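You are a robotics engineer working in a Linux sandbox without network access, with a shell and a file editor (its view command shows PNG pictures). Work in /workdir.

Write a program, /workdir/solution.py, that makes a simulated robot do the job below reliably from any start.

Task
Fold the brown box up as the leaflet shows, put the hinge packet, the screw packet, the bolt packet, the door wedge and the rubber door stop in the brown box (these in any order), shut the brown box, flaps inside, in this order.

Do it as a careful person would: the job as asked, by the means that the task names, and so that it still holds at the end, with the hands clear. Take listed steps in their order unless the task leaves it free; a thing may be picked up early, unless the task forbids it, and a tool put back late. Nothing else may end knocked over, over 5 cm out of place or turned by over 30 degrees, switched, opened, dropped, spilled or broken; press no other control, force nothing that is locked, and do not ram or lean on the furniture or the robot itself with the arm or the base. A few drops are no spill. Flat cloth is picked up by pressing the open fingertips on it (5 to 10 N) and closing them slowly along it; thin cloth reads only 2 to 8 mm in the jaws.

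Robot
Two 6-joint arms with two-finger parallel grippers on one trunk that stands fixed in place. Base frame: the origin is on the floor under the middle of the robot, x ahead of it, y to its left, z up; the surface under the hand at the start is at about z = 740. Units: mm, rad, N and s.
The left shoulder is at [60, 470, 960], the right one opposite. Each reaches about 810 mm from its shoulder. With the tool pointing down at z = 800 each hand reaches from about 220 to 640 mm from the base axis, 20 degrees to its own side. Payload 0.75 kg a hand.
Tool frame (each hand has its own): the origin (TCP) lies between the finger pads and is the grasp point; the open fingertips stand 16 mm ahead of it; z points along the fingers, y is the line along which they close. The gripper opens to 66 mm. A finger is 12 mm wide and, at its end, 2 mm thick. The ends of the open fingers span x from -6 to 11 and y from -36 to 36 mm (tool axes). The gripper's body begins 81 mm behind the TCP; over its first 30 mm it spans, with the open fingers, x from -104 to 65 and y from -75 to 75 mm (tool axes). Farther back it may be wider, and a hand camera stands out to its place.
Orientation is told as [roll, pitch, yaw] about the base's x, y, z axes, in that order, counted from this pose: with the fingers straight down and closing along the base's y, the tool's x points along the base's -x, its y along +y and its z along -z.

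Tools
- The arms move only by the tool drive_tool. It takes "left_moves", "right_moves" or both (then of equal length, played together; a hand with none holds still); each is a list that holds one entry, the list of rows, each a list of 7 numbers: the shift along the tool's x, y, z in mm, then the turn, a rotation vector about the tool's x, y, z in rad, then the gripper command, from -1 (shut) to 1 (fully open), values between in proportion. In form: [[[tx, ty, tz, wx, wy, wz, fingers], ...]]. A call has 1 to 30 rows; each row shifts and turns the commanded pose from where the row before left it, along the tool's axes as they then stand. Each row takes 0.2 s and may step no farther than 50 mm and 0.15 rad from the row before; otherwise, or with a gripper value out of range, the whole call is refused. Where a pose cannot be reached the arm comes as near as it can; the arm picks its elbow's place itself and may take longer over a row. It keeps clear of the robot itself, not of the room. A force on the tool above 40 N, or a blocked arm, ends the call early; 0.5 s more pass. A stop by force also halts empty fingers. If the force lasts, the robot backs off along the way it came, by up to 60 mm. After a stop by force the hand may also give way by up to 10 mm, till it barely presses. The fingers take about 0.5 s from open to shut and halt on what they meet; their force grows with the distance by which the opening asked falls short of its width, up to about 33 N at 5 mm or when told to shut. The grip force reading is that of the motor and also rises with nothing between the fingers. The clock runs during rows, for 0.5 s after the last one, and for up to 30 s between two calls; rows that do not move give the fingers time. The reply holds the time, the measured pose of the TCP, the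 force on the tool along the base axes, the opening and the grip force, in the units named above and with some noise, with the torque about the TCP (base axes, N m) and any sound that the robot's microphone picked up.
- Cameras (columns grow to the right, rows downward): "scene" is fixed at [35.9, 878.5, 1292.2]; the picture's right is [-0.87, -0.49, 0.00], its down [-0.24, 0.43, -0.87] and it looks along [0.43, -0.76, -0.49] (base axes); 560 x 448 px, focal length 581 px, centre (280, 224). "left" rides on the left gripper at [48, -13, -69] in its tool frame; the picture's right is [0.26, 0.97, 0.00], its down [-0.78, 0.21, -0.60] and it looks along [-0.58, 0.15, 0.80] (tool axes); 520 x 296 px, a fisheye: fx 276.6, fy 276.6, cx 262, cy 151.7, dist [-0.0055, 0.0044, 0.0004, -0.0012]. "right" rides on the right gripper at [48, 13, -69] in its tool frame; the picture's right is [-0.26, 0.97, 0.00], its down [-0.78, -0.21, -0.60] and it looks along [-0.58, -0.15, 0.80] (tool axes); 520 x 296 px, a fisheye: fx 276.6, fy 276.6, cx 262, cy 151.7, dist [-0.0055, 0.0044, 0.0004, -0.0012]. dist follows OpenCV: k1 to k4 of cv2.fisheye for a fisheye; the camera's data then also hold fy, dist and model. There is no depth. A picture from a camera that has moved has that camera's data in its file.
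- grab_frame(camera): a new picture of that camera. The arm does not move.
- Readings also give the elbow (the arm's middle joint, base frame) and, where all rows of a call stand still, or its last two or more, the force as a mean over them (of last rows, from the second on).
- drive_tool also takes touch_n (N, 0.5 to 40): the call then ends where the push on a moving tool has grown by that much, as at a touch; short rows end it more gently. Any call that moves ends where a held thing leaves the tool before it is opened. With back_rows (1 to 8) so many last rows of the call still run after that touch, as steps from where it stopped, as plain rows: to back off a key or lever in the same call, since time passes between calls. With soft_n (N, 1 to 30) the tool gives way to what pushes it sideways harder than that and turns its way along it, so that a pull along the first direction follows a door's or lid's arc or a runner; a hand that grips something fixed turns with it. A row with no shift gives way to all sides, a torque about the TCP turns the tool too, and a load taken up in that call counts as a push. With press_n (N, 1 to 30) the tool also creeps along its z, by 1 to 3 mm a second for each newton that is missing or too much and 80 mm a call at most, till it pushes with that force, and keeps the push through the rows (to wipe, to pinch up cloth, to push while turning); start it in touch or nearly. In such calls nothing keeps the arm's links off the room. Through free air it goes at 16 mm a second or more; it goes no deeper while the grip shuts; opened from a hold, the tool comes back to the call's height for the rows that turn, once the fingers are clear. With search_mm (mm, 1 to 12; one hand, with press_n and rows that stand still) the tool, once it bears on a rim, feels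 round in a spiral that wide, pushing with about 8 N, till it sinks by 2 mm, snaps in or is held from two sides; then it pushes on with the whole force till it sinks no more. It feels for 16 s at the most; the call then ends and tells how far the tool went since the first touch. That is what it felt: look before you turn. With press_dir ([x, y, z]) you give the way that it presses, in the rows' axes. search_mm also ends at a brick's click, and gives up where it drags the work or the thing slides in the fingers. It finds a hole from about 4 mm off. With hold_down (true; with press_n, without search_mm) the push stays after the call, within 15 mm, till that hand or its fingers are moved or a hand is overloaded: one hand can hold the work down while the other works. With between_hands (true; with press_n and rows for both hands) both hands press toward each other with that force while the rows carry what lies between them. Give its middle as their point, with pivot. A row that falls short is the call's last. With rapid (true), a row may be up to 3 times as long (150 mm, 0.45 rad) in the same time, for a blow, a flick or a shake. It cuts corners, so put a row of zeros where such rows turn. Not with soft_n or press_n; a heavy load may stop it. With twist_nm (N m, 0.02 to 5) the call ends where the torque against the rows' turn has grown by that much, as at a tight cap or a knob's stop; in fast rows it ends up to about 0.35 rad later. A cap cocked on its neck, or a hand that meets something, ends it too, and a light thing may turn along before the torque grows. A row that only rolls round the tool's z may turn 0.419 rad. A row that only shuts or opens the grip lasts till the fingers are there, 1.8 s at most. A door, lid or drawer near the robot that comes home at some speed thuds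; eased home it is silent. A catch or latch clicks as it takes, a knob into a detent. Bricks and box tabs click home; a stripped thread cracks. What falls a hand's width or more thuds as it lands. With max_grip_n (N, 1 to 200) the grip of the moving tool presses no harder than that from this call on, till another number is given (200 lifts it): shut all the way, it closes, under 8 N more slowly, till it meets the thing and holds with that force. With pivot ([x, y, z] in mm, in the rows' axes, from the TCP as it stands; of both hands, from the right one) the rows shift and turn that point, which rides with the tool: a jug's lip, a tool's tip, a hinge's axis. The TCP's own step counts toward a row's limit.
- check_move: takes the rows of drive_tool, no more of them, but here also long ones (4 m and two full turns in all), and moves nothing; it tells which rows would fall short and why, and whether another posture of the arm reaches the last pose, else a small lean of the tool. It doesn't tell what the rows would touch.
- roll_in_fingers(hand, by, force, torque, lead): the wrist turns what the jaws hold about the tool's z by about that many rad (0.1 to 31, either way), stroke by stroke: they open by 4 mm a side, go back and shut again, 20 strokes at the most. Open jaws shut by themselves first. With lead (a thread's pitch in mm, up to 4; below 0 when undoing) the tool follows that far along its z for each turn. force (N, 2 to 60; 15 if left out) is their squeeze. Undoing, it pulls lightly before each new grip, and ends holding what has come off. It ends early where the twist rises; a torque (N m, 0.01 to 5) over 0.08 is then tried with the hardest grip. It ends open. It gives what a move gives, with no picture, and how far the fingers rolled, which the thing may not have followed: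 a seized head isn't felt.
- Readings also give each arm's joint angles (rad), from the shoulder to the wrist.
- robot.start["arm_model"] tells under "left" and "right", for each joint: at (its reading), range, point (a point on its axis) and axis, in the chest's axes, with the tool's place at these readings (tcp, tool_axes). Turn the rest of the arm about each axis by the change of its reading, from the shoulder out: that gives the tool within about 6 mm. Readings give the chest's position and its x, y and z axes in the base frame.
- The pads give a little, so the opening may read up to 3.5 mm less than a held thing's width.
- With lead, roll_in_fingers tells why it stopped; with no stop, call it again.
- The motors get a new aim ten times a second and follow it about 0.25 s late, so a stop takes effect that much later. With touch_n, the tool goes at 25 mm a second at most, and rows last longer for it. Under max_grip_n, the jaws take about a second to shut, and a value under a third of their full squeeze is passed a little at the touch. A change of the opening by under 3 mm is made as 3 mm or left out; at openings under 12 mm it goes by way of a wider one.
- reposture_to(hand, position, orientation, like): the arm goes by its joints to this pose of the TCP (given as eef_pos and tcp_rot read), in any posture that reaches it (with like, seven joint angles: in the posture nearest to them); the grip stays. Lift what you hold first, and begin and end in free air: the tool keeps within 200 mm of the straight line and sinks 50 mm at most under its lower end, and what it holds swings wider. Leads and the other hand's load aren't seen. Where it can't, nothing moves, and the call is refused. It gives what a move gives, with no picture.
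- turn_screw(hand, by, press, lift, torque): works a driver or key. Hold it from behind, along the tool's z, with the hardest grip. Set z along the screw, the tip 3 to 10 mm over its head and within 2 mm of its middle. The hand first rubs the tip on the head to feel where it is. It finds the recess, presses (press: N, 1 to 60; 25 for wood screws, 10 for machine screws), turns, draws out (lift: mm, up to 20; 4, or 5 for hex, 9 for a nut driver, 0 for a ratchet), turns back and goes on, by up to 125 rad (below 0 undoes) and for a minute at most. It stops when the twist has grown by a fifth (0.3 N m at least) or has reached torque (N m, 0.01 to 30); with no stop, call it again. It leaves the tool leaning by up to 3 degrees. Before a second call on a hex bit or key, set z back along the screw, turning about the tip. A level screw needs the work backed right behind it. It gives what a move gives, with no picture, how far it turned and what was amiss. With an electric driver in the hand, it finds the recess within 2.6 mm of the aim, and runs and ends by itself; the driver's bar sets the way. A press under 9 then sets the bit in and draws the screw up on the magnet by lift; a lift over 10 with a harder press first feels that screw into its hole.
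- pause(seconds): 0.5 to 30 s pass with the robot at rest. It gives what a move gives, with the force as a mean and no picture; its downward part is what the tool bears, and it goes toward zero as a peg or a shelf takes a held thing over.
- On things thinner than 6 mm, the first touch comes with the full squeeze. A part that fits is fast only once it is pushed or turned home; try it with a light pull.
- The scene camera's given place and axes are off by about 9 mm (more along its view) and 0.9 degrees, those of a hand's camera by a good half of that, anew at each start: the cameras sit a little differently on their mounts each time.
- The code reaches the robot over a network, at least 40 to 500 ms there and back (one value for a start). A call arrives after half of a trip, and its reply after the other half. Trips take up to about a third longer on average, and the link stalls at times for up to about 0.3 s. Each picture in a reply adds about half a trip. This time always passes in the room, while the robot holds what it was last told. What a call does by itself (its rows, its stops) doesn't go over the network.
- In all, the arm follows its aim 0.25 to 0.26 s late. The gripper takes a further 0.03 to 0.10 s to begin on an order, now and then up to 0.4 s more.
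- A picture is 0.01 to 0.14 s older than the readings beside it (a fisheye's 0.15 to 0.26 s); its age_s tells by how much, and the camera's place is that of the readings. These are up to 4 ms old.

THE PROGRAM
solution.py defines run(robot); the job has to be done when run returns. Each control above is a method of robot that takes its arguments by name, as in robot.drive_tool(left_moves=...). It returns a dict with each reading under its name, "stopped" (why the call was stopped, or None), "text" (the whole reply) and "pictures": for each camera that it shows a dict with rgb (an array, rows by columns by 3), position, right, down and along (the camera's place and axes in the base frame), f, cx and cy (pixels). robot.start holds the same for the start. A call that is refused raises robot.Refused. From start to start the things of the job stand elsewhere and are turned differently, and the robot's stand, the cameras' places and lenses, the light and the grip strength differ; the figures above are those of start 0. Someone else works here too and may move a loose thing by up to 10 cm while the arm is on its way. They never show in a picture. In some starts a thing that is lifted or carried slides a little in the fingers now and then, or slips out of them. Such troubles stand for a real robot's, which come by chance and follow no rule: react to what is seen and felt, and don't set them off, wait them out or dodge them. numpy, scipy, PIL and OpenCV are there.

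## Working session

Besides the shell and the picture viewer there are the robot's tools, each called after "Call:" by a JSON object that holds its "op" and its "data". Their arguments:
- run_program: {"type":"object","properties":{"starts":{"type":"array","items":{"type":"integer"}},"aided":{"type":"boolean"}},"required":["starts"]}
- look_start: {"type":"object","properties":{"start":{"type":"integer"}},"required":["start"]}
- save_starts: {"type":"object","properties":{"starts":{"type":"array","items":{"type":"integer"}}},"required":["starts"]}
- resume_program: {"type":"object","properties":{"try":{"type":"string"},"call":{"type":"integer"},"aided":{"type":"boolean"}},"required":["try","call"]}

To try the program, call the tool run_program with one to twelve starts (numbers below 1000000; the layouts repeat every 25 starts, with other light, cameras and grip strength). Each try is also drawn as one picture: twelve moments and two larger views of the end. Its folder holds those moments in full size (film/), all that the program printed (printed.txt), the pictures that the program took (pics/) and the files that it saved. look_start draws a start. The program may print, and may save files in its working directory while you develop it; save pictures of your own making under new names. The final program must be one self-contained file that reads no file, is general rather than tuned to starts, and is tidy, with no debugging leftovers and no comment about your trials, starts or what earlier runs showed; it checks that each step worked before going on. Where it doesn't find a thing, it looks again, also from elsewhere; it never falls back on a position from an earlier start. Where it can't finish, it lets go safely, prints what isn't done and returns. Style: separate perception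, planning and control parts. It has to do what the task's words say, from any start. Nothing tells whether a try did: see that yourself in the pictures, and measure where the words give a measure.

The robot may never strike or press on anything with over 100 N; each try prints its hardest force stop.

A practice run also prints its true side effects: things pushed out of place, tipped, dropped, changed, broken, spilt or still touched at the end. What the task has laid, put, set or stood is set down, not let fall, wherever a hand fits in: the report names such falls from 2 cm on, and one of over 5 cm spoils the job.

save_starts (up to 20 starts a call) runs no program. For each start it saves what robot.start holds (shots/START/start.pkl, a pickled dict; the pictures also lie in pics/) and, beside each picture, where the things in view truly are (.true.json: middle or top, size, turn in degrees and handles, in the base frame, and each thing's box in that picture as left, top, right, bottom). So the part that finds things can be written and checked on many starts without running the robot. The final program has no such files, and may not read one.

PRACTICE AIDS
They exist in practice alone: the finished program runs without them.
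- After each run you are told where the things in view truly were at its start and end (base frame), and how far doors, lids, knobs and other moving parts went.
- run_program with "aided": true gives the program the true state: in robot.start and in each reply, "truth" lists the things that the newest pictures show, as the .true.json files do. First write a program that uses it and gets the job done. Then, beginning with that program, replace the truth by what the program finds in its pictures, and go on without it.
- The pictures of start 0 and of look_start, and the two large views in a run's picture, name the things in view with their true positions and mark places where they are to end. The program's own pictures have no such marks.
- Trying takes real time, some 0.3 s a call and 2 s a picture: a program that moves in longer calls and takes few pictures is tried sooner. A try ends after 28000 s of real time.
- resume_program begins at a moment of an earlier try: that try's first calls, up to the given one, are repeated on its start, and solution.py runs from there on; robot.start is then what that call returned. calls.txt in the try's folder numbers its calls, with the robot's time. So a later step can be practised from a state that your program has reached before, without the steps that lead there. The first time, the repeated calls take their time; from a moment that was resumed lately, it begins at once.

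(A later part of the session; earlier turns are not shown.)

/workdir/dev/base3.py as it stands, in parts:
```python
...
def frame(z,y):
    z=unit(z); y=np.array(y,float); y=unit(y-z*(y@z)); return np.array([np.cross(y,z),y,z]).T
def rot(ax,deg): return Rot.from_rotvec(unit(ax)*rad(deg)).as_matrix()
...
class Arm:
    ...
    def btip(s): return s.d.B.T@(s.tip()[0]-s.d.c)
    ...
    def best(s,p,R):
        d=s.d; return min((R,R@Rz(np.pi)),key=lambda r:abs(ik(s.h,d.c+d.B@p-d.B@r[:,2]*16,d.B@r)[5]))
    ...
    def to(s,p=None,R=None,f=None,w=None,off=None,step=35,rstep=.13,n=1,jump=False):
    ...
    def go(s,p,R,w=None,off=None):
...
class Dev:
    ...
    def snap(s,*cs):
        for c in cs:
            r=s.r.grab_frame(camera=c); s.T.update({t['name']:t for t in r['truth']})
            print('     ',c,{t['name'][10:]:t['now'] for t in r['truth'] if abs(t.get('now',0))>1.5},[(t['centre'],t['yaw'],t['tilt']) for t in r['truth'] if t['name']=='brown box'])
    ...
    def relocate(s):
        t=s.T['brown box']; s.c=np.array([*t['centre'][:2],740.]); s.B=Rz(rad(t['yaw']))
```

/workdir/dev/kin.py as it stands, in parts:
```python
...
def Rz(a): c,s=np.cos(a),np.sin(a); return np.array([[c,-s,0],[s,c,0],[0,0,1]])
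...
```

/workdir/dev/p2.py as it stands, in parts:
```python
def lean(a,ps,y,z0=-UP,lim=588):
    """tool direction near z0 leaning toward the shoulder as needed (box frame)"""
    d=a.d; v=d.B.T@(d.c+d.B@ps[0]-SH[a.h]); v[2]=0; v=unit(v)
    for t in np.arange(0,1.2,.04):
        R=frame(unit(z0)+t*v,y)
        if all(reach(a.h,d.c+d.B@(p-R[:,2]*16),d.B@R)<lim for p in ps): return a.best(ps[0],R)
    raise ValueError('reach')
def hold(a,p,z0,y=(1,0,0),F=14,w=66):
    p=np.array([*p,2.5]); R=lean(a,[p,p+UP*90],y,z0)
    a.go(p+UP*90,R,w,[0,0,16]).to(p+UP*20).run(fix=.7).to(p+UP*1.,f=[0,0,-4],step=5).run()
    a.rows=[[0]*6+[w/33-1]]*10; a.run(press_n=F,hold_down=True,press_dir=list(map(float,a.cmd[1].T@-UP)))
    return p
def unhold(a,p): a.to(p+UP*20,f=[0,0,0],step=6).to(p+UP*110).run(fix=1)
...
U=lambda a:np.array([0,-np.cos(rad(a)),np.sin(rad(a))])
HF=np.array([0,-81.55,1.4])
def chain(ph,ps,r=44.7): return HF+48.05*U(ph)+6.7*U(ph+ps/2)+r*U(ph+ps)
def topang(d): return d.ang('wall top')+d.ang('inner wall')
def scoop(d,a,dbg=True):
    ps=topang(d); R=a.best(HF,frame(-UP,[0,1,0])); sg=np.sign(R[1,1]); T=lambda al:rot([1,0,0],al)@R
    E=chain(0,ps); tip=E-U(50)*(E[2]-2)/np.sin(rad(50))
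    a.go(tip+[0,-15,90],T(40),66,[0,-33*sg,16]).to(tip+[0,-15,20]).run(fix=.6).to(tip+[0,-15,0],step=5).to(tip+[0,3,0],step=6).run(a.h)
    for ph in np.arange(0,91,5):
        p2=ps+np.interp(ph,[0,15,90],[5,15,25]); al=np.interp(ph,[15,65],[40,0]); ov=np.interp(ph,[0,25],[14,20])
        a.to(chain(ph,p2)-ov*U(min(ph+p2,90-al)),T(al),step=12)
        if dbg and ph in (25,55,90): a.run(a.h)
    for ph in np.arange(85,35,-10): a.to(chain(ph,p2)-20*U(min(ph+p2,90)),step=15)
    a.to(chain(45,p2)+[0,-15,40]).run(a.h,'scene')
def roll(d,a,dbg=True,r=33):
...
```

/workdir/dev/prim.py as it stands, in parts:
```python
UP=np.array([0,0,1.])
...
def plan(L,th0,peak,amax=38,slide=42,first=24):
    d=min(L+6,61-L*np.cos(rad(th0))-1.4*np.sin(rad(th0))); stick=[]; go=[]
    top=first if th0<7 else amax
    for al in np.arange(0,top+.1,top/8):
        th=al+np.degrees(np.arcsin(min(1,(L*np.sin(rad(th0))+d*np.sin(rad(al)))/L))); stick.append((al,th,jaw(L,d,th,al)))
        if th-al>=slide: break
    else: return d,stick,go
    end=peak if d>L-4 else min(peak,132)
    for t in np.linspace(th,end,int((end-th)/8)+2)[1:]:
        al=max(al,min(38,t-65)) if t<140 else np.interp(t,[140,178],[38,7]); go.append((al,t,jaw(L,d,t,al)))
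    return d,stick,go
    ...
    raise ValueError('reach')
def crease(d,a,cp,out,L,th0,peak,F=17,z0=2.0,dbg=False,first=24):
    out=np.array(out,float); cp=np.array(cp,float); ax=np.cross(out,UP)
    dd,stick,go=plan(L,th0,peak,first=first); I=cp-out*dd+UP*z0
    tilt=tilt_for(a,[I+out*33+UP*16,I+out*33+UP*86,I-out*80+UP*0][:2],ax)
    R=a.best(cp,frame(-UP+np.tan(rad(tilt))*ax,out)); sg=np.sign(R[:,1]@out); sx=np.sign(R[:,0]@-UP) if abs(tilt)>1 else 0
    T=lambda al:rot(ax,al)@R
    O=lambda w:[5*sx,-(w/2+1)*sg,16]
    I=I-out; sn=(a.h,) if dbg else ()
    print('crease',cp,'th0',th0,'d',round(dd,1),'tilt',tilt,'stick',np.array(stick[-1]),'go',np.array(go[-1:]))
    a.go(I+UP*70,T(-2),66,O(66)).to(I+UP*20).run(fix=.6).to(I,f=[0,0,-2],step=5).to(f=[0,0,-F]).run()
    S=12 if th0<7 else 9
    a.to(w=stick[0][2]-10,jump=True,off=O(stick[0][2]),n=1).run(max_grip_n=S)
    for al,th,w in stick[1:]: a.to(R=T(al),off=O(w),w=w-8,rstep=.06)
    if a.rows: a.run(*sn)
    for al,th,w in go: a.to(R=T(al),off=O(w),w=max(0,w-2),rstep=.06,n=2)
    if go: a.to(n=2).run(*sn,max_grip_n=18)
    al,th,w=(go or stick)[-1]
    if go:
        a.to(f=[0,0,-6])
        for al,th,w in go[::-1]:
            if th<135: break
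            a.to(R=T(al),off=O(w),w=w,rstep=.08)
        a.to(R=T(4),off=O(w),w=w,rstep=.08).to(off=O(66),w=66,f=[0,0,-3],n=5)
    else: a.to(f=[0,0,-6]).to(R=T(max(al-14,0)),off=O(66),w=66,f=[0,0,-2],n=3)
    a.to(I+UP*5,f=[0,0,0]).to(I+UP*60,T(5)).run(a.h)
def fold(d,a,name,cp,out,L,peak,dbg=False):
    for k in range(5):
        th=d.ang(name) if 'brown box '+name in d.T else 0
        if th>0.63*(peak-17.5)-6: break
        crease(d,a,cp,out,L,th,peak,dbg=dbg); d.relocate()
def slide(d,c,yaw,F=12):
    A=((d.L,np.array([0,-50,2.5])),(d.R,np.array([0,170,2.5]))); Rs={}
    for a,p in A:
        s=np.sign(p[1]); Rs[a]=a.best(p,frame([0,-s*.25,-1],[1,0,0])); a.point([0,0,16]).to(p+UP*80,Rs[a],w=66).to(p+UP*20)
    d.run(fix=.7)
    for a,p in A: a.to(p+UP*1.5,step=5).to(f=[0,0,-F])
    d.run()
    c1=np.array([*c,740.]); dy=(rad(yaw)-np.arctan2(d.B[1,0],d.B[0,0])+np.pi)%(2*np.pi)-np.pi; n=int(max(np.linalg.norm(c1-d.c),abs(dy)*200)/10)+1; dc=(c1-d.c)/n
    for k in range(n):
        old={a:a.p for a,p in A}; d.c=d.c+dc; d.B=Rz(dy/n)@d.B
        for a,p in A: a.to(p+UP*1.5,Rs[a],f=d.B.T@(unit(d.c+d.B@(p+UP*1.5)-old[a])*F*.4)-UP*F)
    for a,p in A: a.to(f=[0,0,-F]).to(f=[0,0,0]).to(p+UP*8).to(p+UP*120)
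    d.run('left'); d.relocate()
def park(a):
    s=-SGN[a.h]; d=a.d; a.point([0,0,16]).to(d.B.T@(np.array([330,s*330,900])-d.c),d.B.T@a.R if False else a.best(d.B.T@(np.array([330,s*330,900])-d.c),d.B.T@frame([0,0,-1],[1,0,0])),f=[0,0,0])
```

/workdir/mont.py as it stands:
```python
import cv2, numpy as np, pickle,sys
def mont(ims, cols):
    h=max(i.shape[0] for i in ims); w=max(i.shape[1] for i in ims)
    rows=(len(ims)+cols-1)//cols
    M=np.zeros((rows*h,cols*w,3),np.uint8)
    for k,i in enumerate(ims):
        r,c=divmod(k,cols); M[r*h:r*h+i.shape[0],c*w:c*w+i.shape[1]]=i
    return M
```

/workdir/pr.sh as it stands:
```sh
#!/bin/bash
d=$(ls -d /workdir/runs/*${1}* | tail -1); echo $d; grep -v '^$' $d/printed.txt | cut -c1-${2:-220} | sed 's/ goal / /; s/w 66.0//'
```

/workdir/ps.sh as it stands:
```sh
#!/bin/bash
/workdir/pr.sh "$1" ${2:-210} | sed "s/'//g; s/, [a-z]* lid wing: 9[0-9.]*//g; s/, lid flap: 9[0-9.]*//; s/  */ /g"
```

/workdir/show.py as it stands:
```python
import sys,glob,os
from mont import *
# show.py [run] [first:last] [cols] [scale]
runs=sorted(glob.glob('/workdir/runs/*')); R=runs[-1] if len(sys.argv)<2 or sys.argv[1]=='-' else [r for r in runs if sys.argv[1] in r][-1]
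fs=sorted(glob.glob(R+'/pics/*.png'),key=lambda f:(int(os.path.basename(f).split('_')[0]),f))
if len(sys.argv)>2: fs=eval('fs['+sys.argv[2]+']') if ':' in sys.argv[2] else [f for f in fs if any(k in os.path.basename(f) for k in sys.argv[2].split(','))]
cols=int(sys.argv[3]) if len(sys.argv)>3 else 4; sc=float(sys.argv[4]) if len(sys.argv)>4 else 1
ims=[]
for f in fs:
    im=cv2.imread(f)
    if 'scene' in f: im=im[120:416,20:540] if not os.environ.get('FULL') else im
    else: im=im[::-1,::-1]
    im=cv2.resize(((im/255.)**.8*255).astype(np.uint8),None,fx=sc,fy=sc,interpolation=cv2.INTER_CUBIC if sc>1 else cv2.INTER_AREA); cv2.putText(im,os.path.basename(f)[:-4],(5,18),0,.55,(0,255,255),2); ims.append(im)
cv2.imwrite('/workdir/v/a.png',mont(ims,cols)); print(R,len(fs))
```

Call:
{"op": "resume_program", "data": {"try": "026_start12", "call": 168, "aided": true}}

```text
start 12: the program ran to its end; ended at 460 s after 54 calls; force stops 1, the hardest at 40 N; side effects: kit box is still touched; picture: runs/027_start12/film.png
truly, at the start (base frame, mm): brown box middle [431.0, 67.0, 741.0], turned -178.0 degrees; hinge packet middle [657.0, 339.0, 749.0], turned -101.0 degrees; brown box inside top [431.0, 65.0, 743.0], turned -178.0 degrees; screw packet middle [329.0, 320.0, 750.0], turned 136.0 degrees; bolt packet middle [414.0, 432.0, 749.0], turned 146.0 degrees; door wedge middle [525.0, -393.0, 750.0], turned -71.0 degrees; rubber door stop middle [370.0, -334.0, 750.0], turned -156.0 degrees; brown box right back ear middle [305.0, -43.0, 741.0], turned to 0.0 degrees (shut 90.0, open 0.0); brown box right lid wing middle [319.0, -147.0, 741.0], turned to 0.0 degrees (shut 90.0, open 0.0); brown box back wall middle [436.0, -38.0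, 741.0], turned to -0.0 degrees (shut 90.0, open 0.0); brown box wall top middle [426.0, 200.0, 741.0], turned to -0.0 degrees (shut 90.0, open 0.0); brown box front wall middle [427.0, 173.0, 741.0], turned to -0.0 degrees (shut 90.0, open 0.0); brown box inner wall middle [425.0, 227.0, 741.0], turned to -0.0 degrees (shut 90.0, open 0.0); brown box lid middle [439.0, -139.0, 741.0], turned to 0.0 degrees (shut 90.0, open 0.0); brown box right front ear middle [297.0, 169.0, 741.0], turned to -0.0 degrees (shut 90.0, open 0.0); brown box right side middle [301.0, 62.0, 741.0], turned to 0.0 degrees (shut 90.0, open 0.0)
truly, at the end (base frame, mm): brown box middle [431.0, -42.0, 741.0], turned 175.0 degrees; hinge packet middle [657.0, 339.0, 749.0], turned -101.0 degrees; brown box inside top [431.0, -43.0, 743.0], turned 175.0 degrees; screw packet middle [329.0, 320.0, 750.0], turned 136.0 degrees; bolt packet middle [414.0, 432.0, 749.0], turned 146.0 degrees; door wedge middle [525.0, -393.0, 750.0], turned -71.0 degrees; rubber door stop middle [371.0, -340.0, 750.0], turned -161.0 degrees; brown box back wall middle [422.0, -147.0, 742.0], turned to 0.1 degrees (shut 90.0, open 0.0); brown box front wall middle [441.0, 64.0, 742.0], turned to 0.2 degrees (shut 90.0, open 0.0); brown box left front ear middle [530.0, 36.0, 775.0], turned to 74.1 degrees (shut 90.0, open 0.0); brown box right back ear middle [336.0, -117.0, 772.0], turned to 78.8 degrees (shut 90.0, open 0.0); brown box wall top middle [444.0, 91.0, 742.0], turned to 6.5 degrees (shut 90.0, open 0.0); brown box right front ear middle [353.0, 52.0, 773.0], turned to 74.8 degrees (shut 90.0, open 0.0); brown box left back ear middle [516.0, -133.0, 774.0], turned to 80.2 degrees (shut 90.0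, open 0.0); brown box inner wall middle [446.0, 117.0, 749.0], turned to 8.9 degrees (shut 90.0, open 0.0); brown box right side middle [318.0, -31.0, 765.0], turned to 72.6 degrees (shut 90.0, open 0.0)
truly, parts that move: brown box right back ear turns from 90 (shut) to 0 (open) degrees: 0 at the start, -1 to 142.8 on the way, 78.8 at the end; brown box right lid wing turns from 90 (shut) to 0 (open) degrees: 0 at the start, 0 to 95.7 on the way, 95.6 at the end; brown box back wall turns from 90 (shut) to 0 (open) degrees: -0 at the start, -1.6 to 1 on the way, 0.1 at the end; brown box wall top turns from 90 (shut) to 0 (open) degrees: -0 at the start, -0 to 26 on the way, 6.5 at the end; brown box front wall turns from 90 (shut) to 0 (open) degrees: -0 at the start, -4.1 to 0.5 on the way, 0.2 at the end; brown box inner wall turns from 90 (shut) to 0 (open) degrees: -0 at the start, -0 to 40 on the way, 8.9 at the end; brown box lid turns from 90 (shut) to 0 (open) degrees: 0 at the start, 0 to 1.2 on the way, 0 at the end; brown box right front ear turns from 90 (shut) to 0 (open) degrees: -0 at the start, -1 to 144.4 on the way, 74.8 at the end
left back ear': 80.3, 'inner wall': 8.9, 'right side': 72.6} [([431.0, -42.0, 741.0], 175.0, 0)]
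      right {'left front ear': 74.1, 'right back ear': 78.8, 'wall top': 6.5, 'right front ear': 74.8, 'left back ear': 80.2, 'inner wall': 8.9, 'right side': 72.6} [([431.0, -42.0, 741.0], 175.0, 0)]
      scene {'left front ear': 74.1, 'right back ear': 78.8, 'wall top': 6.5, 'right front ear': 74.8, 'left back ear': 80.2, 'inner wall': 8.9, 'right side': 72.6} [([431.0, -42.0, 741.0], 175.0, 0)]
```

```bash
cd /workdir; ./ps.sh 027 260
```

```text
/workdir/runs/027_start12
 right {right front ear: 75.1, left front ear: 74.4, right side: 72.2} [([394.0, -8.0, 741.0], 178.0, 0)]
l t 353.6 [ 9.2 -27.3 141.7] at [ 7.3 -26.1 152.9] F [-0.2 0.6 -3.3] 0.1
r t 353.6 [ 1.2 199.4 155.9] at [ 0.2 199.7 161.4] F [ 0.4 0.2 -3.6] 0.0
l t 355.3 [ -0. -115. 22.5] at [ 0.9 -112.1 29.6] F [-0.6 2. 2.3] 0.1
l t 356.7 [ -0. -115. 3.5] at [ 2.4 -115.1 3.7] F [ 2.9 -2.5 9.5] w 65.5 0.1
l t 359.4 [ -0. -115. 3.5] at [ 0.8 -114.2 3.6] F [ 7.3 -6.3 15.5] w 65.1 0.1
 right {right front ear: 75.1, left front ear: 74.4, right side: 72.2, left side: 64.6} [([396.0, -10.0, 742.0], 178.0, 0)]
r t 365.9 [118.6 110.2 75. ] at [112.8 111.9 78.6] F [-1.4 -0.5 1.8] 0.0
r t 368.5 [106.5 110.2 20. ] at [107.4 110.1 20.5] F [3.5 5.2 2.4] w 1.8 27.7
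r t 378.4 [97.2 47.6 20. ] at [88.7 50.6 21.7] F [-0.5 -0.6 8.8] w 6.0 28.4
 scene {right back ear: 142.8, wall top: 3.2, front wall: -4.1, right side: 83.7, right front ear: 75.1, left front ear: 74.4} [([397.0, -11.0, 743.0], 178.0, 1)]
r t 384.3 [ 74.7 81. 100. ] at [74.4 80.9 93. ] F [ 0.2 0.1 -3.8] w 39.8 0.2
 scene {wall top: 1.7, right back ear: 79.4, right front ear: 75.1, left front ear: 74.4, right side: 73.0} [([397.0, -11.0, 742.0], 178.0, 0)]
r t 388.3 [-118.6 110.2 75. ] at [-120.4 109.4 77.3] F [-1.1 -1. 1.2] 0.0
r t 390.8 [-106.5 110.2 20. ] at [-109.9 111.2 16.8] F [-11.3 -8.7 -0.1] w 1.8 28.1
r t 400.8 [-97.2 47.6 20. ] at [-89.1 48.6 19.1] F [14.9 16.2 8.5] w 4.8 28.6
 scene {left back ear: 147.1, wall top: 3.1, front wall: -4.0, left side: 83.3, right front ear: 75.1, left front ear: 74.4} [([398.0, -14.0, 743.0], 178.0, 1)]
r t 406.9 [-74.7 81. 100. ] at [-70.3 83.4 92.5] F [-0.4 0.1 -2.9] w 39.8 0.0
 scene {wall top: 1.8, left back ear: 80.8, right front ear: 75.1, left front ear: 74.4, left side: 65.3} [([398.0, -14.0, 741.0], 178.0, 0)]
l t 409.2 [ -0. -115. 112.5] at [ -0.3 -115.3 102.5] F [-0.1 0.2 -2.9] 0.1
r t 412.3 [ 0. 200. 130.] at [ 1. 197.3 130.9] F [-5.2 -5.5 -0.8] 0.1
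 scene {right front ear: 75.1, left front ear: 74.4} [([398.0, -12.0, 742.0], 178.0, 0)]
 left {right front ear: 75.1, left front ear: 74.4} [([398.0, -12.0, 742.0], 178.0, 0)]
crease [ 0. -132. 0.] th0 1.4249999999999998 d 12.0 tilt 0 stick [38. 48.1 57.1] go []
l t 416.7 [ 0. -119. 22.] at [ 0.3 -116.3 27.5] F [-0.7 -0.8 2.7] 0.0
l t 419.0 [ 0. -119. 2.] at [ 3. -119.1 0.7] F [-0.9 -0.3 17.3] 0.2
l t 419.9 [ 0. -119. 2.] at [ 3.5 -120.1 0.7] F [ 2.7 -4.2 18.8] w 59.8 10.0
l t 423.9 [ 0. -119. 2.] at [ 2.7 -119.9 0.8] F [ 10.8 -12.2 23.6] w 55.0 9.8
 left {inner wall: 25.4, wall top: 25.4, right front ear: 75.1, left front ear: 74.4} [([398.0, -13.0, 741.0], 177.0, 0)]
l t 426.9 [ 0. -119. 62.] at [ -0.7 -121. 59.3] F [-5.5 5.3 -2.6] 0.0
 left {inner wall: 7.6, wall top: 8.0, right front ear: 75.0, left front ear: 74.3} [([400.0, -21.0, 742.0], 177.0, 0)]
crease [ 0. -132. 0.] th0 14.819999999999999 d 13.3 tilt 0 stick [38. 63. 54.6] go []
l t 428.4 [ 0. -117.7 22. ] at [ -0.2 -117.9 22.9] F [-0.4 1.1 1.9] 0.0
l t 430.7 [ 0. -117.7 2. ] at [ 0.8 -120.7 0.6] F [ 1.2 -1.4 18.6] 0.1
l t 432.2 [ 0. -117.7 2. ] at [ 1. -119. 0.9] F [-0.3 0.8 17.8] w 56.6 8.2
l t 436.2 [ 0. -117.7 2. ] at [ 2. -120.1 0.2] F [ 6.8 -8.1 21.9] w 50.6 7.6
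 left {inner wall: 40.0, wall top: 25.9, right front ear: 75.0, left front ear: 74.3} [([400.0, -20.0, 741.0], 177.0, 0)]
l t 439.2 [ 0. -117.7 62. ] at [ -0.4 -120.4 58.7] F [-5.5 5. -2.1] 0.1
 left {inner wall: 16.2, wall top: 9.1, right front ear: 75.0, left front ear: 74.3} [([402.0, -26.0, 742.0], 177.0, 0)]
l t 440.8 [ 1.9 -195.3 108.7] at [ 0.9 -196.2 106.8] F [-5.2 2.9 -2.1] 0.1
r t 442.9 [ 0. 20. 22.5] at [ 4.1 17. 26. ] F [-0.5 -0.7 2. ] 0.1
r t 444.4 [ 0. 20. 3.5] at [ 4. 16.7 10.2] F [ 7.3 7.7 15.5] w 65.8 0.0
r t 447.1 [ 0. 20. 3.5] at [ 3.1 15.9 10.3] F [ 4.1 5.6 16.7] w 65.8 0.1
 left {right back ear: 79.0, left back ear: 80.4, right side: 72.8, left side: 65.2, inner wall: 16.2, right front ear: 75.0, left front ear: 74.3} [([405.0, -22.0, 741.0], 177.0, 0)]
l t 449.9 [ -0. -174.8 22. ] at [ 1.2 -174.1 25. ] F [-0.5 -0.3 1.9] 0.1
l t 452.1 [ -0. -156.8 2. ] at [ -3.6 -160.3 3. ] F [ 3.6 -5.2 6.6] 0.0
 left {right back ear: 79.0, left front ear: 74.3, right front ear: 75.0, left back ear: 80.4, right side: 72.8} [([406.0, -22.0, 741.0], 177.0, 0)]
l t 454.5 [ 0. -136.9 50.6] at [ 3. -136.9 45.4] F [-0.2 -0.6 -3.4] 0.0
 left {wall top: 5.9, inner wall: 8.4, right back ear: 79.0, right front ear: 75.0, left front ear: 74.3, left back ear: 80.4, right side: 72.8} [([406.0, -22.0, 741.0], 177.0, 0)]
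l t 456.7 [ 0. -99.5 71.4] at [ 2.2 -100.5 67.6] F [ 6.3 -6.8 0.5] 0.1
 left {right back ear: 79.0, right front ear: 75.0, wall top: 5.9, left front ear: 74.3, left back ear: 80.4, right side: 72.8, inner wall: 8.4} [([406.0, -22.0, 741.0], 177.0, 0)]
l t 459.1 [ 0. -44.3 64.1] at [-34.8 -96.2 73.9] F [-8.1 9.1 -1.4] 0.0 (stopped in row 7 (left hand), the force on the tool passed its limit at 40 N (the readings are from after the stop) (hand on the other arm); the commanded pose is now the me
STOP stopped in row 7 (left hand): the force on the tool passed its limit at 40 N (the readings are from after the stop) (hand on the other arm); the comma
 left {left front ear: 74.1, right back ear: 78.8, wall top: 6.5, right front ear: 74.8, left back ear: 80.3, inner wall: 8.9, right side: 72.6} [([431.0, -42.0, 741.0], 175.0, 0)]
 right {left front ear: 74.1, right back ear: 78.8, wall top: 6.5, right front ear: 74.8, left back ear: 80.2, inner wall: 8.9, right side: 72.6} [([431.0, -42.0, 741.0], 175.0, 0)]
 scene {left front ear: 74.1, right back ear: 78.8, wall top: 6.5, right front ear: 74.8, left back ear: 80.2, inner wall: 8.9, right side: 72.6} [([431.0, -42.0, 741.0], 175.0, 0)]
```

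```bash
cd /workdir; python3 - <<'E'
s=open('dev/p2.py').read()
s=s[:s.index('def scoop')]+'''def roll(d,a,dbg=True,r=32):
    ps=topang(d); R=a.best(HF,frame(-UP,[0,1,0])); sg=np.sign(R[1,1]); T=lambda al:rot([1,0,0],al)@R; O=lambda w:[0,(w/2+1)*sg,16]
    E=chain(0,ps); p=np.array([0,E[1]-18,3])
    a.go(p+[0,0,90],T(38),0,O(0)).to(p+[0,0,25]).run(fix=.6).to(p,step=6).to([0,E[1]+5,3],step=6).run(a.h)
    for ph in np.arange(0,91,5):
        p2=ps+np.interp(ph,[0,10,90],[10,22,25]); al=np.interp(ph,[15,70],[38,0]); b=ph+p2; fb=107-al
        tip=chain(ph,p2)-np.interp(ph,[0,60,90],[24,22,44.7-r])*U(min(b,fb))-U(b+90)*3; tip[2]=max(tip[2],3)
        w=np.interp(ph,[50,85],[0,66])
        a.to(tip,T(al),w=w,off=O(w),step=12)
        if dbg and ph in (15,40,90): a.run(a.h)
    for p in np.arange(p2+8,181,8):
        tip=chain(92,p,r)-U(182+p)*3; w=np.interp(p,[80,120],[66,0]); w=min(66,max(w,tip[1]+85))
        a.to(tip,w=w,off=O(w),step=8)
        if dbg and any(p<=k<p+8 for k in (70,95,120,150)): a.run(a.h,'scene')
    a.to(w=0,n=3,jump=True).to(n=3).run(a.h,'scene',max_grip_n=200)
    a.to(w=50,off=O(50),p=tip+[0,20,0],n=3).to(tip+[0,20,90]).run(a.h,'scene')
'''
s=s.replace("def hold(a,p,z0,y=(1,0,0),F=14,w=66):\n    p=np.array([*p,2.5]); R=lean(a,[p,p+UP*90],y,z0)\n","def hold(a,p,z0,y=(1,0,0),F=14,w=66,cam=None):\n    p=np.array([*p,2.5]); R=lean(a,[p,p+UP*90],y,z0)\n    if cam is not None and R[:,0]@cam<0: R=R@Rz(np.pi)\n")
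open('dev/p2.py','w').write(s)
E
grep -A3 -B1 " 439.2" runs/027_start12/calls.txt
cat > dev/e15.py <<'E'
def run(robot):
    d=Dev(robot,(402,-26),177); a=d.L; b=d.R; d.snap('left')
    a.to(a.btip()+[0,-70,50]); b.to(b.btip()+UP*20)
    d.run(fix=1)
    p=hold(b,(0,25),[0,-.6,-1],F=16,cam=[0,-1,0]); d.snap('left'); d.relocate()
    roll(d,a)
    unhold(b,p); d.snap('scene','right')
    print('\n'*2000)
E
cat dev/kin.py dev/base3.py dev/prim.py dev/p2.py dev/e15.py > solution.py
```

```text
204 436.4 s grab_frame
205 439.2 s drive_tool
206 439.4 s grab_frame
207 440.8 s drive_tool
208 442.9 s drive_tool
```

Call:
{"op": "resume_program", "data": {"try": "027_start12", "call": 206, "aided": true}}

```text
start 12: the program ran to its end; ended at 481 s after 36 calls; force stops 0; side effects: none; picture: runs/028_start12/film.png
truly, at the start (base frame, mm): brown box middle [431.0, 67.0, 741.0], turned -178.0 degrees; hinge packet middle [657.0, 339.0, 749.0], turned -101.0 degrees; brown box inside top [431.0, 65.0, 743.0], turned -178.0 degrees; screw packet middle [329.0, 320.0, 750.0], turned 136.0 degrees; bolt packet middle [414.0, 432.0, 749.0], turned 146.0 degrees; door wedge middle [525.0, -393.0, 750.0], turned -71.0 degrees; rubber door stop middle [370.0, -334.0, 750.0], turned -156.0 degrees; brown box right back ear middle [305.0, -43.0, 741.0], turned to 0.0 degrees (shut 90.0, open 0.0); brown box right lid wing middle [319.0, -147.0, 741.0], turned to 0.0 degrees (shut 90.0, open 0.0); brown box back wall middle [436.0, -38.0, 741.0], turned to -0.0 degrees (shut 90.0, open 0.0); brown box wall top middle [426.0, 200.0, 741.0], turned to -0.0 degrees (shut 90.0, open 0.0); brown box front wall middle [427.0, 173.0, 741.0], turned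 to -0.0 degrees (shut 90.0, open 0.0); brown box inner wall middle [425.0, 227.0, 741.0], turned to -0.0 degrees (shut 90.0, open 0.0); brown box lid middle [439.0, -139.0, 741.0], turned to 0.0 degrees (shut 90.0, open 0.0); brown box right front ear middle [297.0, 169.0, 741.0], turned to -0.0 degrees (shut 90.0, open 0.0); brown box right side middle [301.0, 62.0, 741.0], turned to 0.0 degrees (shut 90.0, open 0.0)
truly, at the end (base frame, mm): brown box middle [405.0, -24.0, 741.0], turned 176.0 degrees; hinge packet middle [657.0, 339.0, 749.0], turned -101.0 degrees; brown box inside top [405.0, -25.0, 743.0], turned 176.0 degrees; screw packet middle [329.0, 320.0, 750.0], turned 136.0 degrees; bolt packet middle [414.0, 432.0, 749.0], turned 146.0 degrees; door wedge middle [525.0, -393.0, 750.0], turned -71.0 degrees; rubber door stop middle [370.0, -334.0, 750.0], turned -156.0 degrees; brown box inner wall middle [412.0, 81.0, 811.0], turned to 23.0 degrees (shut 90.0, open 0.0); brown box wall top middle [412.0, 85.0, 785.0], turned to 21.3 degrees (shut 90.0, open 0.0); brown box front wall middle [411.0, 71.0, 762.0], turned to 56.8 degrees (shut 90.0, open 0.0); brown box right front ear middle [324.0, 67.0, 773.0], turned to 76.8 degrees (shut 90.0, open 0.0); brown box left front ear middle [501.0, 55.0, 775.0], turned to 75.3 degrees (shut 90.0, open 0.0); brown box right back ear middle [311.0, -101.0, 772.0], turned to 79.0 degrees (shut 90.0, open 0.0); brown box left back ear middle [491.0, -113.0, 774.0], turned to 80.4 degrees (shut 90.0, open 0.0); brown box back wall middle [397.0, -129.0, 741.0], turned to 0.0 degrees (shut 90.0, open 0.0); brown box right side middle [291.0, -16.0, 765.0], turned to 72.7 degrees (shut 90.0, open 0.0)
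truly, parts that move: brown box right back ear turns from 90 (shut) to 0 (open) degrees: 0 at the start, -1 to 142.8 on the way, 79 at the end; brown box right lid wing turns from 90 (shut) to 0 (open) degrees: 0 at the start, 0 to 95.7 on the way, 95.6 at the end; brown box back wall turns from 90 (shut) to 0 (open) degrees: -0 at the start, -0.4 to 1 on the way, 0 at the end; brown box wall top turns from 90 (shut) to 0 (open) degrees: -0 at the start, -0 to 34.6 on the way, 21.3 at the end; brown box front wall turns from 90 (shut) to 0 (open) degrees: -0 at the start, -4.1 to 100.6 on the way, 56.8 at the end; brown box inner wall turns from 90 (shut) to 0 (open) degrees: -0 at the start, -0 to 45.7 on the way, 23 at the end; brown box lid turns from 90 (shut) to 0 (open) degrees: 0 at the start, 0 to 0 on the way, 0 at the end; brown box right front ear turns from 90 (shut) to 0 (open) degrees: -0 at the start, -0 to 132.4 on the way, 76.8 at the end
at [  3.1  27.6 104.4] F [-0.   0.1 -4.2] w 66.0 0.2
      scene {'inner wall': 23.0, 'wall top': 21.3, 'front wall': 56.8, 'right front ear': 76.8, 'left front ear': 75.3, 'right back ear': 79.0, 'left back ear': 80.4, 'right side': 72.7} [([405.0, -24.0, 741.0], 176.0, 0)]
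      right {'inner wall': 23.0, 'wall top': 21.3, 'front wall': 56.8, 'right front ear': 76.8, 'left front ear': 75.3, 'right back ear': 79.0, 'left back ear': 80.4, 'right side': 72.7} [([405.0, -24.0, 741.0], 176.0, 0)]
```

```bash
cd /workdir; ./ps.sh 028 330; python3 show.py - 2: 4 .75
```

```text
/workdir/runs/028_start12
 left {inner wall: 16.2, wall top: 9.1, right front ear: 75.0, left front ear: 74.3} [([402.0, -26.0, 742.0], 177.0, 0)]
l t 441.1 [ 2.5 -229.2 111.3] at [ -0. -229.2 117.1] F [-5.4 4.7 -1.8] 0.1
r t 441.1 [ 3.9 184.8 152.5] at [ 2.4 183.9 154.2] F [-0. 0.4 -3.9] 0.0
r t 447.5 [-0. 25. 22.5] at [-4.6 26.2 24.6] F [-1.1 -1.1 1.4] 0.1
r t 448.9 [-0. 25. 3.5] at [ 0.4 25.7 7.2] F [ 1.2 4.2 12.9] w 65.8 0.2
r t 451.6 [-0. 25. 3.5] at [-0.4 24.4 6.9] F [ 4.3 5.5 15.3] w 65.8 0.0
 left {right back ear: 79.0, left back ear: 80.5, right side: 72.8, left side: 65.2, inner wall: 16.2, right front ear: 75.0, left front ear: 74.3} [([403.0, -23.0, 741.0], 177.0, 0)]
l t 454.9 [ -0. -194.5 28. ] at [ 0.1 -191.2 30.9] F [1.6 0.6 1.1] w 24.6 0.0
l t 457.4 [ 0. -171.5 3. ] at [ 2.5 -173.1 2.8] F [ 4.8 -6.7 3.6] w 0.0 22.2
 left {inner wall: 15.8, wall top: 9.2, right back ear: 79.0, left back ear: 80.4, right side: 72.8, left side: 65.2, right front ear: 75.0} [([403.0, -23.0, 741.0], 177.0, 0)]
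l t 459.4 [ -0. -145.6 35.4] at [ -0.7 -152.9 31.4] F [ 0.7 -4.4 -3.3] w 0.0 22.1
 left {inner wall: 32.5, wall top: 21.3, front wall: 6.8, right back ear: 79.0, left back ear: 80.4, right front ear: 75.0, right side: 72.8, left side: 65.2} [([405.0, -24.0, 741.0], 176.0, 0)]
l t 461.8 [ -0. -124. 60.3] at [ 0.6 -130.1 59.8] F [ 4.3 -6.5 0. ] w 0.0 22.2
 left {inner wall: 31.7, wall top: 21.9, front wall: 32.2, right back ear: 79.0, left back ear: 80.4, right front ear: 75.0, left front ear: 74.3, right side: 72.8} [([405.0, -24.0, 741.0], 176.0, 0)]
l t 464.9 [ 0. -49.9 74.2] at [ 0.6 -54.3 73.7] F [ 7.4 -8.8 2.3] w 65.1 0.2
 left {inner wall: 28.2, wall top: 19.5, front wall: 92.7, right back ear: 79.0, right front ear: 101.8, left back ear: 80.4, left front ear: 104.9, right side: 70.1} [([405.0, -24.0, 741.0], 176.0, 0)]
l t 466.2 [ 0. -47.4 69.5] at [ 0.7 -48.8 70.7] F [ 6.7 -9.4 3.7] w 65.1 0.0
 left {inner wall: 28.9, wall top: 20.5, front wall: 96.4, right back ear: 79.0, right front ear: 109.1, left back ear: 80.4, left front ear: 111.5, right side: 70.4} [([405.0, -24.0, 741.0], 176.0, 0)]
 scene {inner wall: 28.9, wall top: 20.5, front wall: 96.4, right back ear: 79.0, right front ear: 109.7, left back ear: 80.4, left front ear: 111.6, right side: 70.2} [([405.0, -24.0, 741.0], 176.0, 0)]
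l t 468.3 [ -0. -42.9 55.7] at [ 0.6 -41.8 62.3] F [ 6.9 -7.8 7.5] w 48.3 0.0
 left {inner wall: 36.4, wall top: 26.1, front wall: 99.4, right front ear: 122.9, left back ear: 80.4, right back ear: 79.0, left front ear: 122.9, left side: 68.9} [([405.0, -24.0, 741.0], 176.0, 0)]
 scene {inner wall: 36.4, wall top: 26.1, front wall: 99.4, right front ear: 122.9, left back ear: 80.4, right back ear: 79.0, left front ear: 123.0, left side: 68.9} [([405.0, -24.0, 741.0], 176.0, 0)]
l t 470.1 [ 0. -44.1 41.4] at [ 0.4 -40.2 59.5] F [ 3.1 -3.6 18.3] w 41.2 0.0
 left {inner wall: 37.5, wall top: 28.4, front wall: 100.5, left back ear: 80.4, right front ear: 128.8, right back ear: 79.0, left front ear: 127.2, left side: 70.4} [([405.0, -24.0, 741.0], 176.0, 0)]
 scene {inner wall: 37.6, wall top: 28.7, front wall: 100.5, left back ear: 80.4, right front ear: 129.1, right back ear: 79.0, left front ear: 127.5, left side: 70.5} [([405.0, -24.0, 741.0], 176.0, 0)]
l t 472.1 [ -0. -54. 25.5] at [ -0.1 -38.9 57.3] F [ 1.5 0.3 28.4] w 30.1 0.0
 left {inner wall: 38.6, wall top: 31.0, front wall: 100.6, left back ear: 80.4, right front ear: 132.1, right back ear: 79.0, left front ear: 130.6, left side: 71.6} [([406.0, -24.0, 741.0], 176.0, 0)]
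 scene {inner wall: 38.6, wall top: 31.4, front wall: 100.5, left back ear: 80.4, right front ear: 132.4, right back ear: 79.0, left front ear: 131.0, left side: 71.8} [([406.0, -24.0, 741.0], 176.0, 0)]
l t 475.6 [ 0. -70.3 17.3] at [ 0.3 -38.9 56.7] F [-4.7 14.3 22.1] w 0.0 21.2
 left {inner wall: 45.6, wall top: 34.6, front wall: 94.9, right front ear: 129.8, left back ear: 80.4, right back ear: 79.0, left front ear: 129.1, left side: 73.1} [([406.0, -23.0, 741.0], 176.0, 0)]
 scene {inner wall: 45.7, wall top: 34.6, front wall: 94.9, right front ear: 129.8, left back ear: 80.4, right back ear: 79.0, left front ear: 129.1, left side: 73.2} [([406.0, -23.0, 741.0], 176.0, 0)]
l t 478.0 [ 0. -50.3 107.3] at [ 0.5 -54. 97.6] F [-1. 1.1 -3.7] w 49.7 0.1
 left {inner wall: 23.0, wall top: 21.3, front wall: 57.0, right back ear: 79.0, left back ear: 80.4, right front ear: 76.9, right side: 72.7, left side: 65.3} [([406.0, -23.0, 741.0], 176.0, 0)]
 scene {inner wall: 23.0, wall top: 21.3, front wall: 57.0, right back ear: 79.0, left back ear: 80.4, right front ear: 76.9, right side: 72.7, left side: 65.3} [([406.0, -23.0, 741.0], 176.0, 0)]
r t 480.7 [ -0. 25. 112.5] at [ 3.1 27.6 104.4] F [-0. 0.1 -4.2] 0.2
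 scene {inner wall: 23.0, wall top: 21.3, front wall: 56.8, right front ear: 76.8, left front ear: 75.3, right back ear: 79.0, left back ear: 80.4, right side: 72.7} [([405.0, -24.0, 741.0], 176.0, 0)]
 right {inner wall: 23.0, wall top: 21.3, front wall: 56.8, right front ear: 76.8, left front ear: 75.3, right back ear: 79.0, left back ear: 80.4, right side: 72.7} [([405.0, -24.0, 741.0], 176.0, 0)]
/workdir/runs/028_start12 19
```

View /workdir/v/a.png

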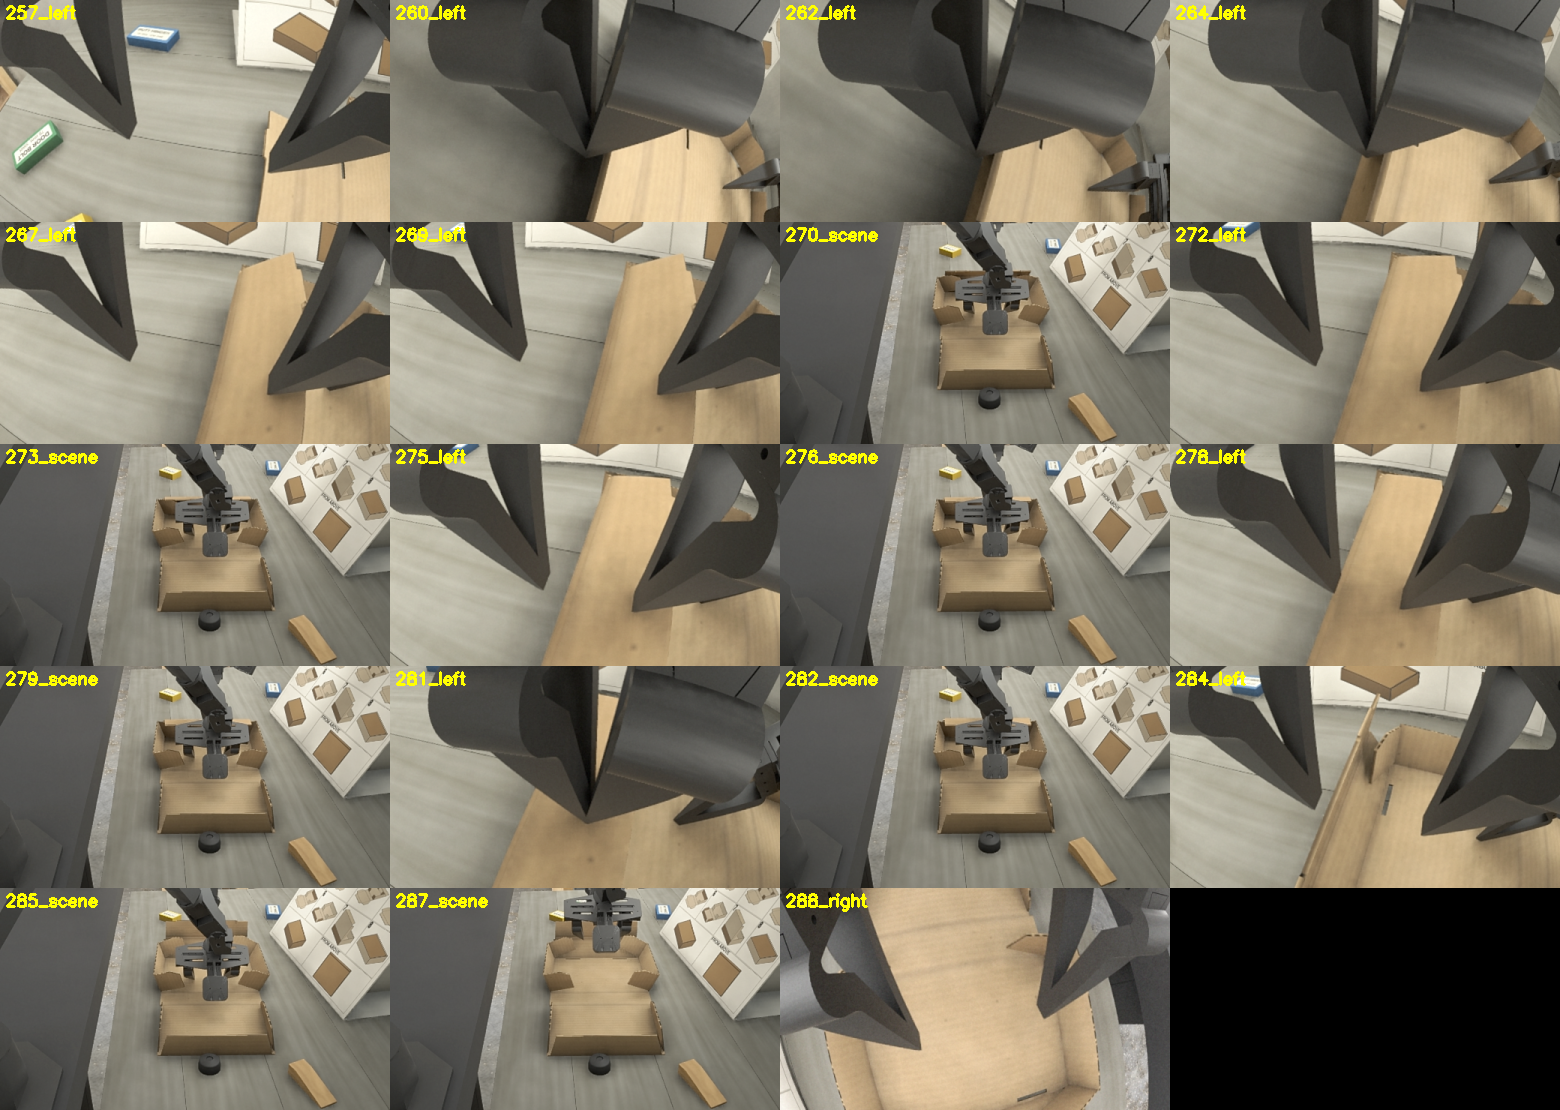

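```bash
cd /workdir; for r in 018 019 020; do ./ps.sh $r 200 | grep -E "^ *(left|scene|right) \{|runs" | grep -E "side: 1[0-9][0-9]|runs|ear" | head -14; done
```

```text
/workdir/runs/018_start12
/workdir/runs/019_start12
 left {right side: 134.9} [([421.0, 65.0, 741.0], -178.0, 0)]
 left {right side: 107.5} [([426.0, 63.0, 741.0], -178.0, 0)]
 right {right side: 107.5} [([426.0, 63.0, 741.0], -178.0, 0)]
 scene {right side: 107.4} [([426.0, 63.0, 741.0], -178.0, 0)]
/workdir/runs/020_start12
 left {right side: 128.7} [([424.0, 64.0, 741.0], -178.0, 0)]
```

```bash
cd /workdir; ./ps.sh 020 220 | tail -32; grep -l "side': 15" runs/*/printed.txt; grep -h "side': 1[3-9]" runs/0*/printed.txt | cut -c1-200 | head
```

```text
l t 23.4 [ 92. -40. 2.] at [ 91.6 -41.8 1.2] F [-0.6 -0.8 20.1] 0.0
l t 25.0 [ 92. -40. 2.] at [ 91.6 -42.1 1.1] F [ 2.8 -1.4 19.8] w 61.4 7.4
l t 28.9 [ 92. -40. 2.] at [ 90.4 -44.1 -0.1] F [ 8.9 -12.9 26.5] w 52.9 7.4
 left {right side: 66.0} [([420.0, 67.0, 741.0], -178.0, 0)]
l t 31.7 [ 92. -40. 62.] at [ 91.4 -38. 60.7] F [-3.8 4.6 -3.1] 0.2
 left {right side: 31.5} [([423.0, 64.0, 741.0], -178.0, 0)]
crease [106.5 -40. 0. ] th0 31.5 d 19.2 tilt 0 stick [23.8 66.8 53.2] go [[ 38. 132. 14.7]]
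l t 34.5 [ 86.4 -40. 2. ] at [ 85.3 -42.3 1.1] F [ 2.2 -3.6 22.3] 0.1
l t 35.8 [ 86.4 -40. 2. ] at [ 84.1 -42.4 1.3] F [ 2.6 -5.6 23.3] w 58.2 7.7
l t 38.6 [ 86.4 -40. 2. ] at [ 82.5 -44. -0.6] F [ 4.4 -6.6 20.5] w 47.4 5.6
 left {right side: 73.5} [([423.0, 64.0, 741.0], -178.0, 0)]
l t 48.2 [ 86.4 -40. 2. ] at [ 87.6 -44. -0.2] F [ 9.6 -9.6 26.4] w 12.9 0.0
 left {right side: 128.7} [([424.0, 64.0, 741.0], -178.0, 0)]
l t 52.8 [ 86.4 -40. 62. ] at [ 83.8 -39.7 58.9] F [ 0.9 0.4 -3.9] 0.0
 left {right side: 74.7} [([431.0, 63.0, 742.0], -179.0, 0)]
crease [-106.5 -40. 0. ] th0 0.1 d 12.8 tilt 24 stick [24. 30.3 59.2] go []
l t 57.0 [-92.8 -40. 2. ] at [-93.9 -44. 2.3] F [ 15.4 -10.5 26.1] w 63.9 0.0
l t 58.3 [-92.8 -40. 2. ] at [-97.9 -43.7 1.6] F [-7. 2.6 18.1] w 55.0 10.8
l t 61.3 [-92.8 -40. 2. ] at [-96. -43.5 1.3] F [-8. 4.4 12.3] w 53.1 7.2
 left {left side: 29.6} [([434.0, 64.0, 741.0], -179.0, 0)]
l t 63.9 [-92.8 -40. 62. ] at [-91.5 -40.5 55.1] F [-0.6 0.1 -3.5] w 65.5 0.0
 left {left side: 9.8} [([431.0, 62.0, 741.0], -179.0, 0)]
crease [-106.5 -40. 0. ] th0 9.8 d 13.3 tilt 24 stick [38. 57.9 55.4] go []
l t 66.9 [-92.3 -40. 2. ] at [-93.5 -42.6 1.8] F [ 9.1 -5.6 24. ] w 63.9 0.0
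l t 68.4 [-92.3 -40. 2. ] at [-95.3 -42.2 1.7] F [-0.3 -0.3 19.1] w 56.4 5.3
l t 72.3 [-92.3 -40. 2. ] at [-95.6 -43. 2.6] F [-5.5 4.3 11.8] w 49.0 4.1
 left {left side: 53.6} [([429.0, 63.0, 741.0], -178.0, 0)]
l t 73.9 [-92.3 -40. 62. ] at [-90.3 -43.8 0.6] F [-2.5 -0.4 6.2] w 52.4 0.0 (left hand out of reach, approached as far as the arm can, "row 3 (row 3: the arm cant take that pose from this posture; short by 15.0 
STOP None
 left {left side: 23.7} [([427.0, 63.0, 741.0], -178.0, 0)]
 right {left side: 23.7} [([427.0, 63.0, 741.0], -178.0, 0)]
 scene {left side: 23.7} [([427.0, 63.0, 741.0], -178.0, 0)]
runs/016_start12/printed.txt
   left t 18.9 {'right side': 13.0} [([431.0, 67.0, 741.0], -178.0, 0)]
   left t 28.0 {'right side': 19.1} [([431.0, 67.0, 741.0], -178.0, 0)]
   scene t 28.0 {'right side': 19.1} [([431.0, 67.0, 741.0], -178.0, 0)]
   left t 29.5 {'right side': 19.1} [([429.0, 65.0, 751.0], -178.0, 4)]
   left t 34.5 {'right side': 19.1, 'back wall': -2.6, 'right lid wing': 0.8, 'lid': -1.7} [([445.0, 64.0, 806.0], -178.0, 6)]
   scene t 34.5 {'right side': 19.1, 'back wall': -2.9, 'right lid wing': 0.8, 'lid': -2.0} [([445.0, 64.0, 808.0], -178.0, 7)]
   left t 34.5 {'right side': 19.1, 'back wall': -2.4, 'right lid wing': 0.8, 'lid': -1.5} [([445.0, 64.0, 819.0], -178.0, 12)]
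      left {'right side': 17.3} [([431.0, 67.0, 741.0], -178.0, 0)]
      left {'right side': 16.9} [([433.0, 66.0, 741.0], -178.0, 0)]
      left {'right side': 16.9} [([438.0, 64.0, 742.0], -178.0, 0)]
```

```bash
cd /workdir; grep -E "side': 1[0-9][0-9]" runs/0*/printed.txt | grep -v "lid wing" | cut -c1-230 | head -12; ./ps.sh 017 200 | grep -E "^ *(left|scene) \{" | tail -8
```

```text
runs/014_start12/printed.txt:      left {'right side': 108.2} [([460.0, 56.0, 741.0], -179.0, 0)]
runs/016_start12/printed.txt:      left {'right side': 106.6} [([438.0, 67.0, 741.0], -179.0, 0)]
runs/016_start12/printed.txt:      left {'right side': 124.3} [([438.0, 67.0, 741.0], -179.0, 0)]
runs/016_start12/printed.txt:      left {'right side': 141.9, 'right back ear': -15.0, 'right front ear': -15.1} [([438.0, 67.0, 741.0], -179.0, 0)]
runs/016_start12/printed.txt:      left {'right side': 157.6, 'right front ear': -64.7, 'right back ear': -64.7} [([438.0, 67.0, 741.0], -179.0, 0)]
runs/019_start12/printed.txt:      left {'right side': 134.9} [([421.0, 65.0, 741.0], -178.0, 0)]
runs/019_start12/printed.txt:      left {'right side': 107.5} [([426.0, 63.0, 741.0], -178.0, 0)]
runs/019_start12/printed.txt:      right {'right side': 107.5} [([426.0, 63.0, 741.0], -178.0, 0)]
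runs/019_start12/printed.txt:      scene {'right side': 107.4} [([426.0, 63.0, 741.0], -178.0, 0)]
runs/020_start12/printed.txt:      left {'right side': 128.7} [([424.0, 64.0, 741.0], -178.0, 0)]
runs/021_start12/printed.txt:      left {'left side': 120.8, 'right side': 71.8} [([373.0, 79.0, 741.0], -174.0, 0)]
runs/025_start12/printed.txt:      left {'right front ear': 21.2, 'back wall': 1.9, 'front wall': -6.7, 'inner wall': 2.1, 'right side': 110.0} [([392.0, 89.0, 744.0], 179.0, 2)]
 left {} [([420.0, 41.0, 742.0], -179.0, 0)]
 left {left side: 1.9} [([417.0, 44.0, 741.0], -178.0, 0)]
 left {left side: 1.9} [([414.0, 42.0, 741.0], -178.0, 0)]
 left {} [([411.0, 44.0, 741.0], -177.0, 0)]
 left {} [([407.0, 43.0, 741.0], -177.0, 0)]
 left {left side: 1.8} [([403.0, 45.0, 741.0], -176.0, 0)]
 left {left side: 1.8} [([400.0, 44.0, 741.0], -175.0, 0)]
 scene {left side: 1.8} [([400.0, 44.0, 741.0], -175.0, 0)]
```

```bash
cd /workdir; python3 - <<'E'
s=open('dev/prim.py').read()
i=s.index('def slide'); j=s.index('def park')
s=s[:i]+s[j:]
s=s.replace("end=peak if d>L-4 else min(peak,132)","end=peak if d>L*.72 else min(peak,132)")
s=s.replace("np.interp(t,[140,178],[38,7])","np.interp(t,[140,155,178],[38,32,7])")
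s=s.replace("dbg=False,first=24):","dbg=False,first=24,F2=None):")
s=s.replace("for al,th,w in go: a.to(R=T(al),off=O(w),w=max(0,w-2),rstep=.06,n=2)","for al,th,w in go: a.to(R=T(al),off=O(w),w=max(0,w-2),rstep=.06,n=2,f=[0,0,-np.interp(th,[130,145],[F,F2 or F])])")
s=s.replace("a.to(n=2).run(*sn,max_grip_n=18)","a.to(n=2).run(*sn,max_grip_n=25 if F2 else 18)")
s=s.replace("def fold(d,a,name,cp,out,L,peak,dbg=False):\n    for k in range(5):","def fold(d,a,name,cp,out,L,peak,dbg=False,F2=None,tol=4):\n    for k in range(6):").replace("-17.5)-6: break","-17.5)-tol: break").replace("peak,dbg=dbg); d.relocate()","peak,dbg=dbg,F2=F2); d.relocate()")
open('dev/prim.py','w').write(s)
E
cat > dev/e16.py <<'E'
def run(robot):
    d=Dev(robot,(367,74),-173); a=d.L; b=d.R; d.snap('left')
    for x in (a,b): x.to(x.btip()+UP*25)
    d.run(fix=1)
    crease(d,a,[-106.55,-40,0],[-1,0,0],48.2,65,158,dbg=True,F2=24); d.relocate()
    slide(d,(405,70),180); b.go([60,400,160],b.best(np.array([60,400,160]),frame(-UP,[1,0,0]))); d.run(fix=.5)
    crease(d,a,[106.55,-20,0],[1,0,0],48.2,72,158,dbg=True,F2=24); d.relocate()
    d.snap('scene')
    print('\n'*2000)
E
cat dev/kin.py dev/base3.py dev/prim.py dev/p2.py dev/e16.py > solution.py
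```

```text
(no output)
```

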